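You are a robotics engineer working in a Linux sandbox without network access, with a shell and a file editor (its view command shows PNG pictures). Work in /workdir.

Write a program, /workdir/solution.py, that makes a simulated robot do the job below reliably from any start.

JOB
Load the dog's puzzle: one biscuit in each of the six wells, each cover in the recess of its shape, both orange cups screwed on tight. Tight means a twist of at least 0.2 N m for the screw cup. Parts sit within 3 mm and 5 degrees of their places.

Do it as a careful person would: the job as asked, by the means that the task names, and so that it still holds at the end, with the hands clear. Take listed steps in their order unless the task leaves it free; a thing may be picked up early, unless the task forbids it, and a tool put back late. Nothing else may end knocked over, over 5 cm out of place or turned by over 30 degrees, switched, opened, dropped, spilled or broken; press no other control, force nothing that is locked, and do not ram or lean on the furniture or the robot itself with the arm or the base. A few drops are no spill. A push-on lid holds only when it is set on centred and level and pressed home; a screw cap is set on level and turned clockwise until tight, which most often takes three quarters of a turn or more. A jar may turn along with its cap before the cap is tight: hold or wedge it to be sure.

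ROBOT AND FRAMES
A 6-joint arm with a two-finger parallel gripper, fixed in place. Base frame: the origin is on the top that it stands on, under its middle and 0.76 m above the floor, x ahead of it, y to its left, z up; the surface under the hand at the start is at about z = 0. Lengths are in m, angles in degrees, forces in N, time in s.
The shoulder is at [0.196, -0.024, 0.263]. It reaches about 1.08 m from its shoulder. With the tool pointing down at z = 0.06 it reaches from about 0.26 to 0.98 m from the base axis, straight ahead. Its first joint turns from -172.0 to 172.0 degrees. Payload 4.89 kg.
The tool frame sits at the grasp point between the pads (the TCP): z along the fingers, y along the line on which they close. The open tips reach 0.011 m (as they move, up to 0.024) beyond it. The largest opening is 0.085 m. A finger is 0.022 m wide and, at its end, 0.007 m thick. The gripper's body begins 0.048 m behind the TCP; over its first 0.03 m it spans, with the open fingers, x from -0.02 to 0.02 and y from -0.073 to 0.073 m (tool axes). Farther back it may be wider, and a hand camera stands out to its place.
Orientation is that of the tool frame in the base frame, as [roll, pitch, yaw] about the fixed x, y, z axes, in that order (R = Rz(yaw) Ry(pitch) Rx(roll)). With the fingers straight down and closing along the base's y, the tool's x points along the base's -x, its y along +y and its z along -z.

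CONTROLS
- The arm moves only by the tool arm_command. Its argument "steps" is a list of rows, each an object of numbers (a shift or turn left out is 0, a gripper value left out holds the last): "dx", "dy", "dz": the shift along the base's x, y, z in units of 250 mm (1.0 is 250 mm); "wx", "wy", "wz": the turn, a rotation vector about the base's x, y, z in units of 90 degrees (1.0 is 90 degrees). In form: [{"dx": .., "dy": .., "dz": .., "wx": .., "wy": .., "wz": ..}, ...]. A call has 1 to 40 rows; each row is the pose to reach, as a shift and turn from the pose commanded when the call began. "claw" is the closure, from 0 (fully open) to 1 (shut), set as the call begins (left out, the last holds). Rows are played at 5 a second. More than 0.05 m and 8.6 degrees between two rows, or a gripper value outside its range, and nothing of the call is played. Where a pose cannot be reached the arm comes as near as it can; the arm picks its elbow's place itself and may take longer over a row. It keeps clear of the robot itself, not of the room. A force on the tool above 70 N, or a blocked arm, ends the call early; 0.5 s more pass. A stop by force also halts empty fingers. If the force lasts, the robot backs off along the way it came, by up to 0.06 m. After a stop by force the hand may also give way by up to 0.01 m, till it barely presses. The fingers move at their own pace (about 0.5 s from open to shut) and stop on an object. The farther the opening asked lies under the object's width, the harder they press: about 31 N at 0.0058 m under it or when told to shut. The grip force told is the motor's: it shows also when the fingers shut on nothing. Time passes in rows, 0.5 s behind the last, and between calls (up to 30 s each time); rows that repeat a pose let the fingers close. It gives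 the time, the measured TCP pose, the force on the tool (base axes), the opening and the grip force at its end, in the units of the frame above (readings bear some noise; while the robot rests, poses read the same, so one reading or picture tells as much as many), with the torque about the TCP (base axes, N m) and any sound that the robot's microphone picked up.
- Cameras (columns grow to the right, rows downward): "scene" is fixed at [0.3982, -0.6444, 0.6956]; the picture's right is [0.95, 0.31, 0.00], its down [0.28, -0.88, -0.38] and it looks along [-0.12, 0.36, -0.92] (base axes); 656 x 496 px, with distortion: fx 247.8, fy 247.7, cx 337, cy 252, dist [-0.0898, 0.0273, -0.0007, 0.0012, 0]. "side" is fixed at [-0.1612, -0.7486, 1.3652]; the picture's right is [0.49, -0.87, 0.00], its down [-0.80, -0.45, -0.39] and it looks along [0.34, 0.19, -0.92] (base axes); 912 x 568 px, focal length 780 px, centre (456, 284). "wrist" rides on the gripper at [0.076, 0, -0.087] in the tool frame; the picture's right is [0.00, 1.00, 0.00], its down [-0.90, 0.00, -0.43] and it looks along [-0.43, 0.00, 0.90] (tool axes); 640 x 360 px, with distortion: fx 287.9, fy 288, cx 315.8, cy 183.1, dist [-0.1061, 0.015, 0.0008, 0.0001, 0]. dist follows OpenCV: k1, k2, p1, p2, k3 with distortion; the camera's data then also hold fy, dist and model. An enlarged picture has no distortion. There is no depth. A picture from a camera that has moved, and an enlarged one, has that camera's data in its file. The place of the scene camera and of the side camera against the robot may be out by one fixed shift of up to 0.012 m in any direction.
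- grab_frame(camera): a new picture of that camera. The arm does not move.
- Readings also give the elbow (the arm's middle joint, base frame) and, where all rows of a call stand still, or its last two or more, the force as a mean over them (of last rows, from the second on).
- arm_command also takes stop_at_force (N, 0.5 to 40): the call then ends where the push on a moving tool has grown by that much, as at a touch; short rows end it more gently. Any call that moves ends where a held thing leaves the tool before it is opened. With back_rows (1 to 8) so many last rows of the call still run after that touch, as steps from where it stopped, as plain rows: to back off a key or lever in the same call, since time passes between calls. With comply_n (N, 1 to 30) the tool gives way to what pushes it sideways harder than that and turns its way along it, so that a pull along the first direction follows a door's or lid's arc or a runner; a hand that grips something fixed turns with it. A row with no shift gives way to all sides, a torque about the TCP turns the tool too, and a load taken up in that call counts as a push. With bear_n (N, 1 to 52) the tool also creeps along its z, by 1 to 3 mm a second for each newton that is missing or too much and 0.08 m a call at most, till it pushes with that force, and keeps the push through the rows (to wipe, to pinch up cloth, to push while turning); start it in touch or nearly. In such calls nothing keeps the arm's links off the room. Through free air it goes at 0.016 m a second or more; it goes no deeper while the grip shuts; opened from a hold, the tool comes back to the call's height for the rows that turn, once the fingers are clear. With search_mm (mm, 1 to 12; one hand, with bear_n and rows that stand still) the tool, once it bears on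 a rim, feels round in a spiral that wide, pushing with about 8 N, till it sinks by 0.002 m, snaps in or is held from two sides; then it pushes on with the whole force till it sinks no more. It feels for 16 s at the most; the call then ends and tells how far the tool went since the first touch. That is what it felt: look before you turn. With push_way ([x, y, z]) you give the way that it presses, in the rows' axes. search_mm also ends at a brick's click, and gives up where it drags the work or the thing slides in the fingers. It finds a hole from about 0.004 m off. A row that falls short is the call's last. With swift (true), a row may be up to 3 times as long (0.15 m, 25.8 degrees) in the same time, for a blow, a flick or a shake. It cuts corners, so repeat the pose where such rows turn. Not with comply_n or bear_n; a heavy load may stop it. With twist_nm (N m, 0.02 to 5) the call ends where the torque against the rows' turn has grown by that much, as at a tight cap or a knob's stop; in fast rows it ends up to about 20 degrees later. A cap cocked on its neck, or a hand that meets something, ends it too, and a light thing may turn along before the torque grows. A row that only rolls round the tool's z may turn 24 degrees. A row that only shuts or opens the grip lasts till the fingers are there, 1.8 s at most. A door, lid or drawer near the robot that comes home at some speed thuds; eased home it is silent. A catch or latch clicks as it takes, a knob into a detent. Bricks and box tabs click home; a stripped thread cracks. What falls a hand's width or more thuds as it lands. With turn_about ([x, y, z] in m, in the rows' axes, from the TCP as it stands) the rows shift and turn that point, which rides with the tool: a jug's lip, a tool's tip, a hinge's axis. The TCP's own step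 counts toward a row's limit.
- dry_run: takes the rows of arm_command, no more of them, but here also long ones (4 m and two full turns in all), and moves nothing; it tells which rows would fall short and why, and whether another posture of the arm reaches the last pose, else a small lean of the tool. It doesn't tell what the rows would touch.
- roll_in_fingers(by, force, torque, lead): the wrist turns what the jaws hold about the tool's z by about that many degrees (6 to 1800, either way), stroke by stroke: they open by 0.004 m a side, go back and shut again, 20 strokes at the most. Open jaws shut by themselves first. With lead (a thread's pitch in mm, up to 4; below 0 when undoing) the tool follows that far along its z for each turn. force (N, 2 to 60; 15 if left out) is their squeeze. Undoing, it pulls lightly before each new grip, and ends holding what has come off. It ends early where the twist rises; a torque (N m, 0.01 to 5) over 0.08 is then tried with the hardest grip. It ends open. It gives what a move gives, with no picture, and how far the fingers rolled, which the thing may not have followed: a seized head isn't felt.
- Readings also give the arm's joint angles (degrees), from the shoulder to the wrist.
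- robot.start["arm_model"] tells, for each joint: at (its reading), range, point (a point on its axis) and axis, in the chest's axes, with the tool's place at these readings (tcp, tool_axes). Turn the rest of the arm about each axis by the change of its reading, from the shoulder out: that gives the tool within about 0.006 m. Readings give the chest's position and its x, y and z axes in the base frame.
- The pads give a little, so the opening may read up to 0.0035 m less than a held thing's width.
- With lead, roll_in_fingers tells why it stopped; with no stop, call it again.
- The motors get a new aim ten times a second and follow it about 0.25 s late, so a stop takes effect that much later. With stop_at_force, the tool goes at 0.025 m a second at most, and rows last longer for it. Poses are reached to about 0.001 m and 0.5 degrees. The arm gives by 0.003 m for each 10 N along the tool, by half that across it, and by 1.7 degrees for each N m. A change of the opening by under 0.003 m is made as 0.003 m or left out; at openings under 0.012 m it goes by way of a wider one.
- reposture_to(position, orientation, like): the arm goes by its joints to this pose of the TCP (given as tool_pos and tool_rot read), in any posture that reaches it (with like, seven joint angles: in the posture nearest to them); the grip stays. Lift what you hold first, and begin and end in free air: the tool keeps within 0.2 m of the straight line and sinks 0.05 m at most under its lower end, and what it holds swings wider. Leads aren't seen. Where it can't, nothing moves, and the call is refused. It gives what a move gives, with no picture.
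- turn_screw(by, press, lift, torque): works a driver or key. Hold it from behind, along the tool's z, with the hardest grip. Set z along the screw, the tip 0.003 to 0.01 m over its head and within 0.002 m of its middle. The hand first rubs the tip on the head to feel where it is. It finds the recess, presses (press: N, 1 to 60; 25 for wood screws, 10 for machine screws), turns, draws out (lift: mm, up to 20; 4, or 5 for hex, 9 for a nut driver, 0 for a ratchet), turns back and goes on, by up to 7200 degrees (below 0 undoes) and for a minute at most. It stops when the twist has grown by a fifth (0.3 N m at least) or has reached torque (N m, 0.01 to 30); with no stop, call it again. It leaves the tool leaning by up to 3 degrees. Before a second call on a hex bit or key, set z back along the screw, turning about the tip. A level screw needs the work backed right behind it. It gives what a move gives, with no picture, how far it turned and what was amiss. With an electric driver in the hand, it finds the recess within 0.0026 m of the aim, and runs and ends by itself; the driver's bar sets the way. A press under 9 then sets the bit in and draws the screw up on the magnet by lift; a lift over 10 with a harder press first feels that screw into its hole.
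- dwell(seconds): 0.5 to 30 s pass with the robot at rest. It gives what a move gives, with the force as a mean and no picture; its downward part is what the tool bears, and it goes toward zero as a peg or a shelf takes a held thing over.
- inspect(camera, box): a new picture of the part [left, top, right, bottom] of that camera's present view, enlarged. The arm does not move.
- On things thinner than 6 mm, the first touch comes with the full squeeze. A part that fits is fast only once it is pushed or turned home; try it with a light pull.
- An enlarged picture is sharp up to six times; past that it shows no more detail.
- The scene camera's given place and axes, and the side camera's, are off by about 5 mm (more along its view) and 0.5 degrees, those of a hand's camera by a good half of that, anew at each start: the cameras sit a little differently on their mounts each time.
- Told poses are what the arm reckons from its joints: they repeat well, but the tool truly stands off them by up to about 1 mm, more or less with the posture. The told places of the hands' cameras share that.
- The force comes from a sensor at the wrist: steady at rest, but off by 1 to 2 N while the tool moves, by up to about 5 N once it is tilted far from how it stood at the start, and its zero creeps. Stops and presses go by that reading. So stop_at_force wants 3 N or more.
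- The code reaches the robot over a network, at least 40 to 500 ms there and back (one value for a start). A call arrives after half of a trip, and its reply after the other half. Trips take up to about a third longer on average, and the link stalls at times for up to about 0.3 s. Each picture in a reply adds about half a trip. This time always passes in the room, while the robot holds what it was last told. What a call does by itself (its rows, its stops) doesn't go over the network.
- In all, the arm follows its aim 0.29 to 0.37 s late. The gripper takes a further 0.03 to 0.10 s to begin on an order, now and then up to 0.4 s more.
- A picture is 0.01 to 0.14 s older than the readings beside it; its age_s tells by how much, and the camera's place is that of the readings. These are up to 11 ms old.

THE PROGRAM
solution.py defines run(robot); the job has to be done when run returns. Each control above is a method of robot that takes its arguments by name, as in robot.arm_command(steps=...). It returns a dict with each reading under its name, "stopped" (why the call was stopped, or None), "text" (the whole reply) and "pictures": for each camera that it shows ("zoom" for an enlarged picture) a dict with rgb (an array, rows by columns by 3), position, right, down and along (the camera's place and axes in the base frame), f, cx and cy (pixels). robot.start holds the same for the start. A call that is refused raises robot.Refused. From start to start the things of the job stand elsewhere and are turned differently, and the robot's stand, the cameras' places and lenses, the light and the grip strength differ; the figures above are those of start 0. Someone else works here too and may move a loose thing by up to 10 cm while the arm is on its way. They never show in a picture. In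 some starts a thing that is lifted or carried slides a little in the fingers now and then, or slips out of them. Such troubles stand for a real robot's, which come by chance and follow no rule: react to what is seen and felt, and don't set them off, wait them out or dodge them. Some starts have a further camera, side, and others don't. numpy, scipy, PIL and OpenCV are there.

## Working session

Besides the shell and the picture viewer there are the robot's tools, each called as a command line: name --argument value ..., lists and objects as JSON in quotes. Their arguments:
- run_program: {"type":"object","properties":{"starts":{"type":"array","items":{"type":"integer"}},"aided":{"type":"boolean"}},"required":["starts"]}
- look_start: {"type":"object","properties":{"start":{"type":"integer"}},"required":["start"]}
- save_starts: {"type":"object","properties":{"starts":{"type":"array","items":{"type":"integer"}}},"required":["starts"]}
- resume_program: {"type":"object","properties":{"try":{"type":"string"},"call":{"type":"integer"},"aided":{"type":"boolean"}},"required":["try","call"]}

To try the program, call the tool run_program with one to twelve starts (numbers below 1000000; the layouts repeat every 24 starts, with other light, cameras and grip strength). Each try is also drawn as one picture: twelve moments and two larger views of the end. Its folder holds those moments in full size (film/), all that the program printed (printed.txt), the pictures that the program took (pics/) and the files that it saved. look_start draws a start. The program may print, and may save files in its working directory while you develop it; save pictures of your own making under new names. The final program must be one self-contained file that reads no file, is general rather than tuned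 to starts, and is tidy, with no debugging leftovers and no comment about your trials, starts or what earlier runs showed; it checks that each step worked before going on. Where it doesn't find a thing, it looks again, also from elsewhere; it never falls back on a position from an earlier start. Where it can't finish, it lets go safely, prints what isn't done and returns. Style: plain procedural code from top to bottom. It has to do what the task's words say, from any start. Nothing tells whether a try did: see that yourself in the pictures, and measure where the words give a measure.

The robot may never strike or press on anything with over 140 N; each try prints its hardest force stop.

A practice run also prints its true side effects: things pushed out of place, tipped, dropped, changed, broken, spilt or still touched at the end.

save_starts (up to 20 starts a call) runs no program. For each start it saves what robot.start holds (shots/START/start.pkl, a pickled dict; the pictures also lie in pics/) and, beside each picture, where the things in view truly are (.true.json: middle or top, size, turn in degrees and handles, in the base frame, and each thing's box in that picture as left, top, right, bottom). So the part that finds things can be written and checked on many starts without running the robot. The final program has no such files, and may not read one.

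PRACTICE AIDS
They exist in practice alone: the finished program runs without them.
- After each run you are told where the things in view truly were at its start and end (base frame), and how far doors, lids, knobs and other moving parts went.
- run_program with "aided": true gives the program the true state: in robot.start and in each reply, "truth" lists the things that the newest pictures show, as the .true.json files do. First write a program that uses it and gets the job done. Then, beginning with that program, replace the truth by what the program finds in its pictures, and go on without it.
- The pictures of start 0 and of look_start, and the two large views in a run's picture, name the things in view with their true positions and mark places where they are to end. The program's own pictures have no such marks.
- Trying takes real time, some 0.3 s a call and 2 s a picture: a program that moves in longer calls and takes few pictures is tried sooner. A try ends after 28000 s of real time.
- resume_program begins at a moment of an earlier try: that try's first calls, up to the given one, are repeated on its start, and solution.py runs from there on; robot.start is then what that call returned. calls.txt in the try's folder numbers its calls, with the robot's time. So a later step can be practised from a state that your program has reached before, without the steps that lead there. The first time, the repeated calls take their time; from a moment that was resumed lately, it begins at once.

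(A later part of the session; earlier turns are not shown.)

```bash
cd /workdir; wc -l src/*; ls runs | tail -15
```

```text
  171 src/a_geometry.py
  273 src/b_motion.py
   73 src/c_camera.py
  225 src/d_fit.py
  324 src/e_find.py
  198 src/f_grasp.py
  127 src/g_card.py
  271 src/h_job.py
   91 src/z_debug.py
 1753 total
033_start49
033_start53
033_start54
034_start166
034_start167
034_start168
034_start169
034_start170
034_start171
034_start172
034_start173
034_start174
034_start175
034_start176
034_start177
```

```bash
cd /workdir; cat src/a_geometry.py src/b_motion.py src/c_camera.py
```

```text
"""Loads the dog's puzzle: a biscuit in each well, four covers in their recesses, two cups screwed on.

Poses are 4 x 4 matrices in the base frame; a thing's pose is that of the middle of its underside.
Lengths are in metres and angles in degrees.
"""
from collections import namedtuple
from itertools import islice, product
from types import SimpleNamespace

import cv2
import numpy as np
from scipy.spatial.transform import Rotation

# What is known about the robot and the things on the table; filled in by run().
W = SimpleNamespace()

# ---------------------------------------------------------------- measures of the things

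PUZZLE_TOP, NECK_TOP, LEDGE, WELL_FLOOR, WELL_RADIUS, NECK_RADIUS = 0.036, 0.048, 0.029, 0.009, 0.023, 0.0265
BOARD_TOP, BOARD_SIZES = 0.010, {"small board": (0.25, 0.20), "large board": (0.30, 0.21)}
PLATE_TOP, PLATE_RADIUS = 0.026, 0.13
WELLS = {"square": (-0.088, 0.045), "pentagon": (0.088, 0.045), "round": (-0.088, -0.045),
         "hexagon": (0.088, -0.045), "far neck": (0.0, 0.045), "near neck": (0.0, -0.045)}
NECKS = ("far neck", "near neck")
COUNTS = {"biscuit": len(WELLS), "cup": len(NECKS)}
# Number of sides (0: a circle), apothem of the cover, apothem of the outline painted round its recess.
COVERS = {"square": (4, 0.0280, 0.0325), "pentagon": (5, 0.0280, 0.0325),
          "round": (0, 0.0300, 0.0346), "hexagon": (6, 0.0285, 0.0330)}
COVER_TOP, KNOB_TOP, KNOB_RADIUS = 0.009, 0.031, 0.0095
CUP_TOP, CUP_RADIUS, CUP_HOME, CUP_PITCH_MM = 0.023, 0.0295, 0.0365, 4
BISCUIT_TOP, LOBE_AT, LOBE_RADIUS, WAIST = 0.012, (0.0145, 0.005), 0.00575, 0.0065
# The instruction card leans back from its front edge: half width, lean, height, depth of its foot.
CARD_HALF, CARD_LEAN, CARD_TOP, CARD_FOOT = 0.21, 0.150, 0.265, 0.193


class Failed(Exception):
    """A step could not be done."""


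class Missing(Failed):
    """A thing was looked for everywhere and not found."""


# ---------------------------------------------------------------- poses and solids

def shift(x=0.0, y=0.0, z=0.0):
    pose = np.eye(4)
    pose[:3, 3] = x, y, z
    return pose


def turn(x=0.0, y=0.0, z=0.0):
    """The pose turned by this rotation vector."""
    pose = np.eye(4)
    pose[:3, :3] = cv2.Rodrigues(np.radians([x, y, z]))[0]
    return pose


def inverse(pose):
    return np.linalg.inv(pose)


def apply(pose, points):
    return np.asarray(points) @ pose[:3, :3].T + pose[:3, 3]


def unit(vectors):
    return vectors / (np.linalg.norm(vectors, axis=-1, keepdims=True) + 1e-12)


def turn_between(a, b):
    """The rotation vector, in the base's axes, that takes pose a's axes to pose b's."""
    return Rotation.from_matrix(b[:3, :3] @ a[:3, :3].T).as_rotvec(degrees=True)


def angle_between(a, b):
    return np.linalg.norm(turn_between(a, b))


def distance(a, b):
    return np.linalg.norm(a[:3, 3] - b[:3, 3])


def tilt_of(pose):
    return np.degrees(np.arccos(np.clip(pose[2, 2], -1, 1)))


def levelled(pose):
    """The pose turned the shortest way till its z points straight up."""
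    axis = unit(np.cross(pose[:3, 2], [0, 0, 1]) + [1e-9, 0, 0])
    level = turn(*(axis * tilt_of(pose))) @ pose
    level[:3, 3] = pose[:3, 3]
    return level


def side_normals(sides):
    """Outward normals of a regular polygon with one side facing -y."""
    angles = np.radians(np.arange(sides) * 360 / sides - 90)
    return np.c_[np.cos(angles), np.sin(angles), np.zeros(sides)]


def prism(sides, apothem, bottom, top, at=(0.0, 0.0)):
    """A convex solid as rows (normal, offset): inside, normal . point + offset is below 0 for all rows."""
    normals = side_normals(sides or 16)
    walls = np.c_[normals, -apothem - normals[:, :2] @ at]
    return np.vstack([walls, [0, 0, 1, -top], [0, 0, -1, bottom]])


def box(left, right, front, back, bottom, top):
    return np.c_[np.vstack([-np.eye(3), np.eye(3)]), [left, front, bottom, -right, -back, -top]]


def slab(size, top, corner):
    """A board with cut corners."""
    half = np.array(size) / 2
    reach = half.sum() * 0.7071 - 0.4142 * corner
    cuts = [[0.7071 * sx, 0.7071 * sy, 0, -reach] for sx, sy in product((-1, 1), repeat=2)]
    return np.vstack([box(-half[0], half[0], -half[1], half[1], -1, top), cuts])


def placed(pose, solids):
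    back = inverse(pose)
    return [solid @ back for solid in solids]


def gap_to(solid, points):
    """A lower bound of each point's distance from the solid; negative inside."""
    return (points @ solid[:, :3].T + solid[:, 3]).max(axis=-1)


def hidden(points, eye, solids, grow=0.0):
    """Which points have one of the solids between themselves and the eye."""
    covered = np.zeros(len(points), bool)
    for solid in solids:
        start = points @ solid[:, :3].T + solid[:, 3] - grow
        rate = (eye @ solid[:, :3].T + solid[:, 3] - grow) - start
        crossing = -start / np.where(abs(rate) < 1e-12, 1e-12, rate)
        enter = np.where(rate < 0, crossing, 0).max(axis=1)
        leave = np.where(rate >= 0, crossing, 1).min(axis=1)
        covered |= np.maximum(enter, 0) < np.minimum(leave, 1)
    return covered


def part_solids(kind):
    if kind == "cup":
        return [prism(0, CUP_RADIUS, 0, CUP_TOP - 0.002)]
    if kind == "biscuit":
        lobes = [prism(0, LOBE_RADIUS - 0.0001, 0, BISCUIT_TOP, (sx * LOBE_AT[0], sy * LOBE_AT[1]))
                 for sx, sy in product((-1, 1), repeat=2)]
        return lobes + [box(-LOBE_AT[0], LOBE_AT[0], -WAIST, WAIST, 0, BISCUIT_TOP)]
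    sides, apothem, _ = COVERS[kind]
    return [prism(sides, apothem - 0.0004 * (not sides), 0, COVER_TOP), prism(0, 0.0092, 0, KNOB_TOP - 0.001)]


def prop_solid(name):
    return prism(0, PLATE_RADIUS, -1, PLATE_TOP) if name == "plate" else slab(BOARD_SIZES[name], BOARD_TOP, 0.018)


def puzzle_solids():
    necks = [prism(0, NECK_RADIUS, 0, NECK_TOP, WELLS[name]) for name in NECKS]
    return [slab((0.28, 0.195), PUZZLE_TOP, 0.022)] + necks


def card_solid():
    """The wedge that the card and its foot fill; its pose is that of the middle of its front edge."""
    front = unit(np.array([0, -CARD_TOP, CARD_LEAN]))
    back = unit(np.array([0, CARD_TOP, CARD_FOOT - CARD_LEAN]))
    return np.vstack([box(-CARD_HALF, CARD_HALF, -0.002, CARD_FOOT, -1, CARD_TOP),
                      [*front, -0.002], [*back, -back[1] * CARD_FOOT]])


# ---------------------------------------------------------------- the arm and the hand

POINTING_DOWN = np.diag([-1.0, 1.0, -1.0, 1.0])
FULL_OPENING, HALF_FINGER = 0.085, 0.011
# What the hand carries passes at this height, over everything that can stand on the puzzle.
CARRY_HEIGHT = 0.067
CAMERA_AT = np.array([0.076, 0.0, -0.087])
STAND = [box(-0.115, 0.155, -0.215, 0.13, -1, 0.1), prism(0, 0.03, 0, 1.5, (-0.08, -0.175))]


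def arm_measures(start):
    """Link lengths and offsets of the arm, from the model that the robot gives."""
    model = start["arm_model"]
    points = np.array(model["point"]) + start["chest position"]
    tcp = np.array(model["tcp"]) + start["chest position"]
    left, along = np.array(model["axis"][1]), np.array(model["tool_axes"][2])
    side = (points - points[0]) @ left
    in_plane = points - np.outer(side, left)
    tool = (tcp - points[5]) @ along
    return SimpleNamespace(
        axis=points[0], shoulder_side=side[1], wrist_side=side[5], tool=tool,
        upper=np.linalg.norm(in_plane[3] - in_plane[1]), fore=np.linalg.norm(in_plane[4] - in_plane[3]),
        wrist=np.linalg.norm(tcp - tool * along - points[5]))


def posture_of(pose):
    """First joint, reach and height of the TCP, the tool's two leans, and the last joint."""
    wrist = pose[:3, 3] - W.arm.tool * pose[:3, 2] - W.arm.axis
    aside = np.arcsin(min(1.0, W.arm.wrist_side / np.hypot(wrist[0], wrist[1])))
    swing = np.degrees(np.arctan2(wrist[1], wrist[0]) - aside)
    back = turn(z=-swing) @ shift(*-W.arm.axis)
    lean = back @ pose @ POINTING_DOWN
    pitch, roll, spin = np.degrees([np.arctan2(lean[0, 2], lean[2, 2]), -np.arcsin(lean[1, 2]),
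                                    np.arctan2(lean[1, 0], lean[1, 1])])
    return np.array([swing, lean[0, 3], pose[2, 3], pitch, roll, -spin])


def pose_of(posture):
    swing, reach, height, pitch, roll, spin = posture
    pose = turn(y=pitch) @ turn(x=roll) @ turn(z=-spin) @ POINTING_DOWN
    pose[:3, 3] = reach, W.arm.wrist_side + W.arm.tool * pose[1, 2], height
    return shift(W.arm.axis[0], W.arm.axis[1]) @ turn(z=swing) @ pose


def wrist_turn(pose):
    """How far the last joint has to turn from where it is to reach the pose."""
    return abs(posture_of(pose)[5] - posture_of(W.tool)[5])


def arm_spheres(pose):
    """Rows (x, y, z, radius) that fill the upper arm and the forearm, or None where the pose is out of reach."""
    arm = W.arm
    swing, _, _, pitch, roll, spin = posture_of(pose)
    frame = shift(*arm.axis) @ turn(z=swing)
    hub = apply(inverse(frame), pose[:3, 3] - arm.tool * pose[:3, 2])
    bend = hub - arm.wrist * turn(y=pitch)[:3, 0]
    span = np.hypot(bend[0], bend[2])
    folded = (span ** 2 - arm.upper ** 2 - arm.fore ** 2) / (2 * arm.upper * arm.fore)
    if not (-0.93 < folded < 0.975 and bend[0] > 0.03 and abs(spin) < 171 and abs(roll) < 65):
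        return None
    rise = np.arctan2(bend[2], bend[0]) + np.arccos((span ** 2 + arm.upper ** 2 - arm.fore ** 2)
                                                    / (2 * span * arm.upper))
    elbow = arm.upper * np.array([np.cos(rise), 0, np.sin(rise)])
    left = np.array([0, arm.shoulder_side, 0])
    links = [([*(0.6 * left), 0.083], [*(1.1 * left), 0.083], 4),
             ([*left, 0.07], [*(elbow / 2 + left), 0.058], 7),
             ([*(elbow / 2 + left), 0.058], [*(elbow + left), 0.07], 7),
             ([*elbow, 0.046], [bend[0], 0.005, bend[2], 0.046], 14),
             ([bend[0], -0.02, bend[2], 0.052], [*bend, 0.052], 6),
             ([*bend, 0.052], [*hub, 0.052], 4)]
    spheres = np.vstack([np.linspace(*link) for link in links])
    spheres[:, :3] = apply(frame, spheres[:, :3])
    return spheres[:18], spheres[18:]


def tip_reach(opening):
    """How far the finger tips stand out beyond the TCP; they swing on an arc as they close."""
    return np.sqrt(0.0575 ** 2 - (opening / 2 - 0.0055) ** 2) - 0.033


def hand_spheres(opening):
    """Rows (x, y, z, radius) on the fingers and in the gripper's body, in the tool frame."""
    tip = tip_reach(opening)
    rows = [(x * (HALF_FINGER + 0.06 * up), side * (opening / 2 + out * (0.007 + 0.47 * up)), tip - up,
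             0.001 + 0.08 * up)
            for side, x, out, up in product((-1, 1), (-1, -0.5, 0, 0.5, 1), (0, 1),
                                            (0, 0.005, 0.011, 0.02, 0.03, 0.04, 0.05))]
    knuckle = max(opening / 2 + 0.012, 0.042)
    rows += [(0, side * knuckle, z, 0.026) for side, z in product((-1, 0, 1), (tip - 0.068, -0.075))]
    rows += [(0, 0, -z, 0.052) for z in (0.10, 0.13, 0.16, 0.19, 0.22, 0.26)]
    rows += [(0.082, 0, -0.10, 0.034), (0.055, 0, -0.11, 0.02), (-0.045, 0, -0.12, 0.035)]
    return np.array(rows)


def hand_solids(opening):
    """The fingers and their links as the hand camera sees them, in the tool frame."""
    tip, half = tip_reach(opening), opening / 2
    finger = np.vstack([box(-0.0125, 0.0125, half, 1, tip - 0.06, tip),
                        [0, 0.905, 0.425, -0.905 * (half + 0.008) - 0.425 * tip]])
    link = box(-0.02, 0.02, half + 0.002, max(half + 0.033, 0.064), -0.1, tip - 0.036)
    mirror = [1, -1, 1, 1]
    return [finger, link, finger * mirror, link * mirror, box(-0.02, 0.02, -0.06, 0.06, -0.1, -0.03)]


def card_solids():
    return [] if W.card is None else placed(W.card, [card_solid()])


def fixed_solids():
    """The table, the stand, the card with what stands behind it, the boards and the plate."""
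    solids = [np.array([[0, 0, 1, 0]])] + STAND + card_solids()
    if W.card is not None:
        solids += placed(W.card, [box(-0.25, 0.32, CARD_FOOT, 0.45, -1, 0.19)])
    for name, pose in W.props.items():
        solids += placed(pose, [prop_solid(name)])
    return solids


def obstacles(but=None):
    solids = fixed_solids()
    if W.puzzle is not None:
        solids += placed(W.puzzle, puzzle_solids())
    for part in W.parts:
        if part is not but and part is not W.held and part.score > 0.35:
            solids += placed(part.pose, part_solids(part.kind))
    return solids


def clearance(pose, spheres, solids):
    """The least gap between the solids and the arm with these tool-frame spheres; -1 if out of reach."""
    arm = arm_spheres(pose)
    if arm is None:
        return -1.0
    upper, fore = arm
    points, radii = np.vstack([apply(pose, spheres[:, :3]), fore[:, :3]]), np.r_[spheres[:, 3], fore[:, 3]]
    gaps = [(gap_to(solid, points) - radii).min() for solid in solids]
    # The shoulder cannot keep its distance from the card till that is slid aside.
    radii = upper[:, 3] - 0.01 * (np.arange(len(upper)) < 4)
    return min(gaps + [(gap_to(solid, upper[:, :3]) - radii).min() for solid in card_solids()])


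def moving_spheres(opening):
    """The hand together with what it holds."""
    spheres = hand_spheres(opening)
    if W.held is None:
        return spheres
    rim = apply(W.grip, EDGES[W.held.kind][::3, :3])
    return np.vstack([spheres, np.c_[rim, np.full(len(rim), 0.001)]])


# ---------------------------------------------------------------- moving

def note(reply, aim=None):
    """Keeps a reply's readings. Where the tool has reached its aim, the aim is truer than the noisy reading."""
    W.reply, W.opening = reply, reply["opening"]
    W.reading = shift(*reply["tool_pos"])
    W.reading[:3, :3] = Rotation.from_euler("xyz", reply["tool_rot"], degrees=True).as_matrix()
    arrived = aim is not None and not reply["stopped"] and distance(aim, W.reading) < 0.002
    W.tool = aim if arrived and angle_between(aim, W.reading) < 0.7 else W.reading
    if W.held is not None and reply["grasp_force"] < 1:
        kind = W.held.kind
        let_fall()
        raise Failed(f"the {kind} slipped out of the fingers")
    if any(words in (reply["stopped"] or "") for words in ("passed its limit", "blocked")):
        raise Failed("the hand met something hard")


def forget(part):
    W.parts = [other for other in W.parts if other is not part]


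def let_fall():
    """Notes that the held part has left the fingers and lies somewhere below them."""
    forget(W.held)
    W.held, W.unsure_at, W.strays = None, (W.tool @ W.grip)[:3, 3] * [1, 1, 0], W.strays + 1


def rows_through(poses):
    """Rows for the robot. Past half a turn the rotation vector goes on growing rather than flip round."""
    rows, spin = [], np.zeros(3)
    for pose in poses:
        short = turn_between(W.tool, pose)
        spin = min(short, short - 360 * unit(short), key=lambda other: np.linalg.norm(other - spin))
        values = np.r_[(pose[:3, 3] - W.tool[:3, 3]) / 0.25, spin / 90]
        rows.append(dict(zip(("dx", "dy", "dz", "wx", "wy", "wz"), values.tolist())))
    return rows


def line(start, goal, step=0.03, degrees=7.0):
    """Poses along the straight way from start (left out) to goal."""
    spin = turn_between(start, goal)
    count = int(max(1, np.ceil(distance(start, goal) / step), np.ceil(np.linalg.norm(spin) / degrees)))
    poses = []
    for share in np.arange(1, count + 1) / count:
        pose = turn(*(share * spin)) @ start
        pose[:3, 3] = start[:3, 3] + share * (goal[:3, 3] - start[:3, 3])
        poses.append(pose)
    return poses


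def sweep(start, goal):
    """Poses from one posture (left out) to another, with the arm swinging about its first joint."""
    change = abs(goal - start)
    length = np.radians(change[0]) * max(start[1], goal[1]) + np.hypot(change[1], change[2]) + 0.004 * change[4]
    spin = abs(goal[0] - start[0] - goal[5] + start[5]) + change[3] + change[4]
    count = int(max(1, np.ceil(length / 0.035), np.ceil(spin / 7)))
    return [pose_of(start + (goal - start) * (index + 1) / count) for index in range(count)]


def claw_for(opening):
    return float(np.clip(1 - opening / FULL_OPENING, 0, 1))


def follow(poses, **options):
    """Plays the poses and lets the arm settle; tells whether it was not stopped on the way."""
    poses = list(poses) + [poses[-1]] * 2
    for first in range(0, len(poses), 36):
        batch = poses[first:first + 36]
        note(W.robot.arm_command(steps=rows_through(batch), **options), batch[-1])
        if W.reply["stopped"] or "out of reach" in W.reply["text"]:
            return False
    return True


def set_opening(opening):
    note(W.robot.arm_command(steps=[{}] * 5, claw=claw_for(opening)), W.tool)


def rise(height):
    follow(line(W.tool, shift(z=height) @ W.tool, 0.015))


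def feel_to(goal, force=5.0):
    """Creeps to the goal; tells whether something was touched on the way."""
    return not follow(line(W.tool, goal, 0.003, 2.0), stop_at_force=force)


def plan_route(goal, opening):
    """A clear way to the goal, as low as it can be, or None."""
    spheres, solids = moving_spheres(opening), obstacles()
    if clearance(goal, spheres, solids) < 0:
        return None
    start, end = posture_of(W.tool), posture_of(goal)
    least = min(0.004, clearance(W.tool, spheres, solids) - 0.001, clearance(goal, spheres, solids) - 0.001)
    lowest = CARRY_HEIGHT + spheres[:, 2].max()
    routes = [[start, end]] if distance(W.tool, goal) < 0.03 or min(start[2], end[2]) > lowest else []
    for height in lowest + np.array([0, 0.02, 0.06, 0.13, 0.21, 0.29]):
        up, over = start.copy(), end.copy()
        up[2], over[2] = max(height, start[2]), max(height, end[2])
        turned, unturned = np.r_[up[:3], over[3:]], np.r_[over[:3], up[3:]]
        routes += [[start, up, over, end], [start, up, turned, over, end], [start, up, unturned, over, end]]
    for route in routes:
        poses = [pose for a, b in zip(route, route[1:]) if abs(a - b).max() > 1e-6 for pose in sweep(a, b)]
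        if all(clearance(pose, spheres, solids) > least for pose in poses):
            return poses or [goal]
    return None


def robot_accepts(poses):
    """Asks the robot whether it can pass through these poses."""
    chosen = poses[::-(len(poses) // 30 + 1)][::-1]
    return "would fall short" not in W.robot.dry_run(steps=rows_through(chosen))["text"]


def travel(goal, opening=None, then=()):
    """Goes to the goal by a clear way, if there is one and the poses in `then` can be reached from it."""
    route = plan_route(goal, W.opening if opening is None else opening)
    if route is None or not robot_accepts(route + list(then)):
        return False
    follow(route, **({} if opening is None else {"claw": claw_for(opening)}))
    return distance(W.tool, goal) < 0.005


# ---------------------------------------------------------------- pictures

def make_view(picture):
    """A picture of the hand camera, whose steady place also tells best where the tool stands."""
    told = shift(*picture["position"])
    told[:3, :3] = np.array([picture["right"], picture["down"], picture["along"]]).T
    W.mountings.append(inverse(W.reading) @ told)
    W.tool = told @ inverse(np.mean(W.mountings, axis=0))
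    smooth = cv2.GaussianBlur(picture["rgb"].astype(np.float32), (0, 0), 0.8)
    return SimpleNamespace(
        told=told, camera=told @ W.mount_error, image=np.log(smooth + 12), size=np.array(smooth.shape[1::-1]),
        focal=np.array([picture["f"], picture.get("fy", picture["f"])]), dist=picture.get("dist", np.zeros(5)),
        centre=np.array([picture["cx"], picture["cy"]]), hand=placed(W.tool, hand_solids(W.opening)))


def project(view, points):
    """Pixels of base-frame points; what lies far outside the view lands far outside the picture."""
    local = (points - view.camera[:3, 3]) @ view.camera[:3, :3]
    depth = np.maximum(local[..., 2], 1e-6)
    x, y = local[..., 0] / depth, local[..., 1] / depth
    k1, k2, p1, p2, _ = view.dist
    r2 = np.minimum(x * x + y * y, 3.0)
    radial = 1 + k1 * r2 + k2 * r2 * r2
    bent = np.stack([x * radial + 2 * p1 * x * y + p2 * (r2 + 2 * x * x),
                     y * radial + 2 * p2 * x * y + p1 * (r2 + 2 * y * y)], axis=-1)
    return np.clip(bent * view.focal + view.centre, -9999, 9999)


def in_picture(view, pixels, margin=2):
    return ((pixels > margin) & (pixels < view.size - 1 - margin)).all(axis=-1)


def sample(image, pixels):
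    return cv2.remap(image, pixels.astype(np.float32), None, cv2.INTER_LINEAR, borderMode=cv2.BORDER_REPLICATE)


def snap():
    return make_view(W.robot.grab_frame(camera="wrist")["pictures"]["wrist"])


def snap_close(point, radius):
    """An enlarged picture of the hand camera round a point."""
    lens = SimpleNamespace(**{**vars(W.lens), "camera": W.tool @ np.mean(W.mountings, axis=0) @ W.mount_error})
    middle = project(lens, point)
    half = min(lens.focal[1] * radius / np.linalg.norm(point - lens.camera[:3, 3]), lens.size[1] / 2 - 2)
    half = half * lens.size / lens.size[1]
    middle = np.clip(middle, half, lens.size - half)
    window = [int(value) for value in np.r_[middle - half, middle + half]]
    return make_view(W.robot.inspect(camera="wrist", box=window)["pictures"]["zoom"])


def look_at(point, span, slant=(0, 0, -1), facing=None, strictness=1.0):
    """Brings the hand camera to `span` from the point, looking as nearly along `slant` as it can.

    With `facing`, the picture's downward direction is to be that one.
    """
    ray = unit(np.array([-0.26, 0, 0.97]))
    swing = np.degrees(np.arctan2(point[1] - W.arm.axis[1], point[0] - W.arm.axis[0]))
    choices = []
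    for spin, pitch, roll in product(range(0, 360, 30), (-45, -30, -15, 0, 15, 30), (-30, -15, 0, 15, 30, 45)):
        pose = turn(z=swing) @ turn(y=pitch, x=roll) @ turn(z=spin) @ POINTING_DOWN
        pose[:3, 3] = point - pose[:3, :3] @ (CAMERA_AT + span * ray)
        askew = np.degrees(np.arccos(np.clip(pose[:3, :3] @ ray @ unit(np.array(slant, float)), -1, 1)))
        cost = strictness * askew + 0.3 * np.hypot(pitch, roll) + 0.06 * wrist_turn(pose)
        choices.append((cost + (0 if facing is None else 40 * (1 + pose[:3, 0] @ facing)), pose))
    opening = W.opening if W.held else FULL_OPENING
    spheres, solids, screens = moving_spheres(opening), obstacles(), STAND + card_solids()
    clear = (pose for _, pose in sorted(choices, key=lambda choice: choice[0])
             if clearance(pose, spheres, solids) > 0.01
             and not hidden(point[None], apply(pose, CAMERA_AT), screens, -0.003))
    return any(travel(pose, None if W.held else opening) for pose in islice(clear, 8))
```

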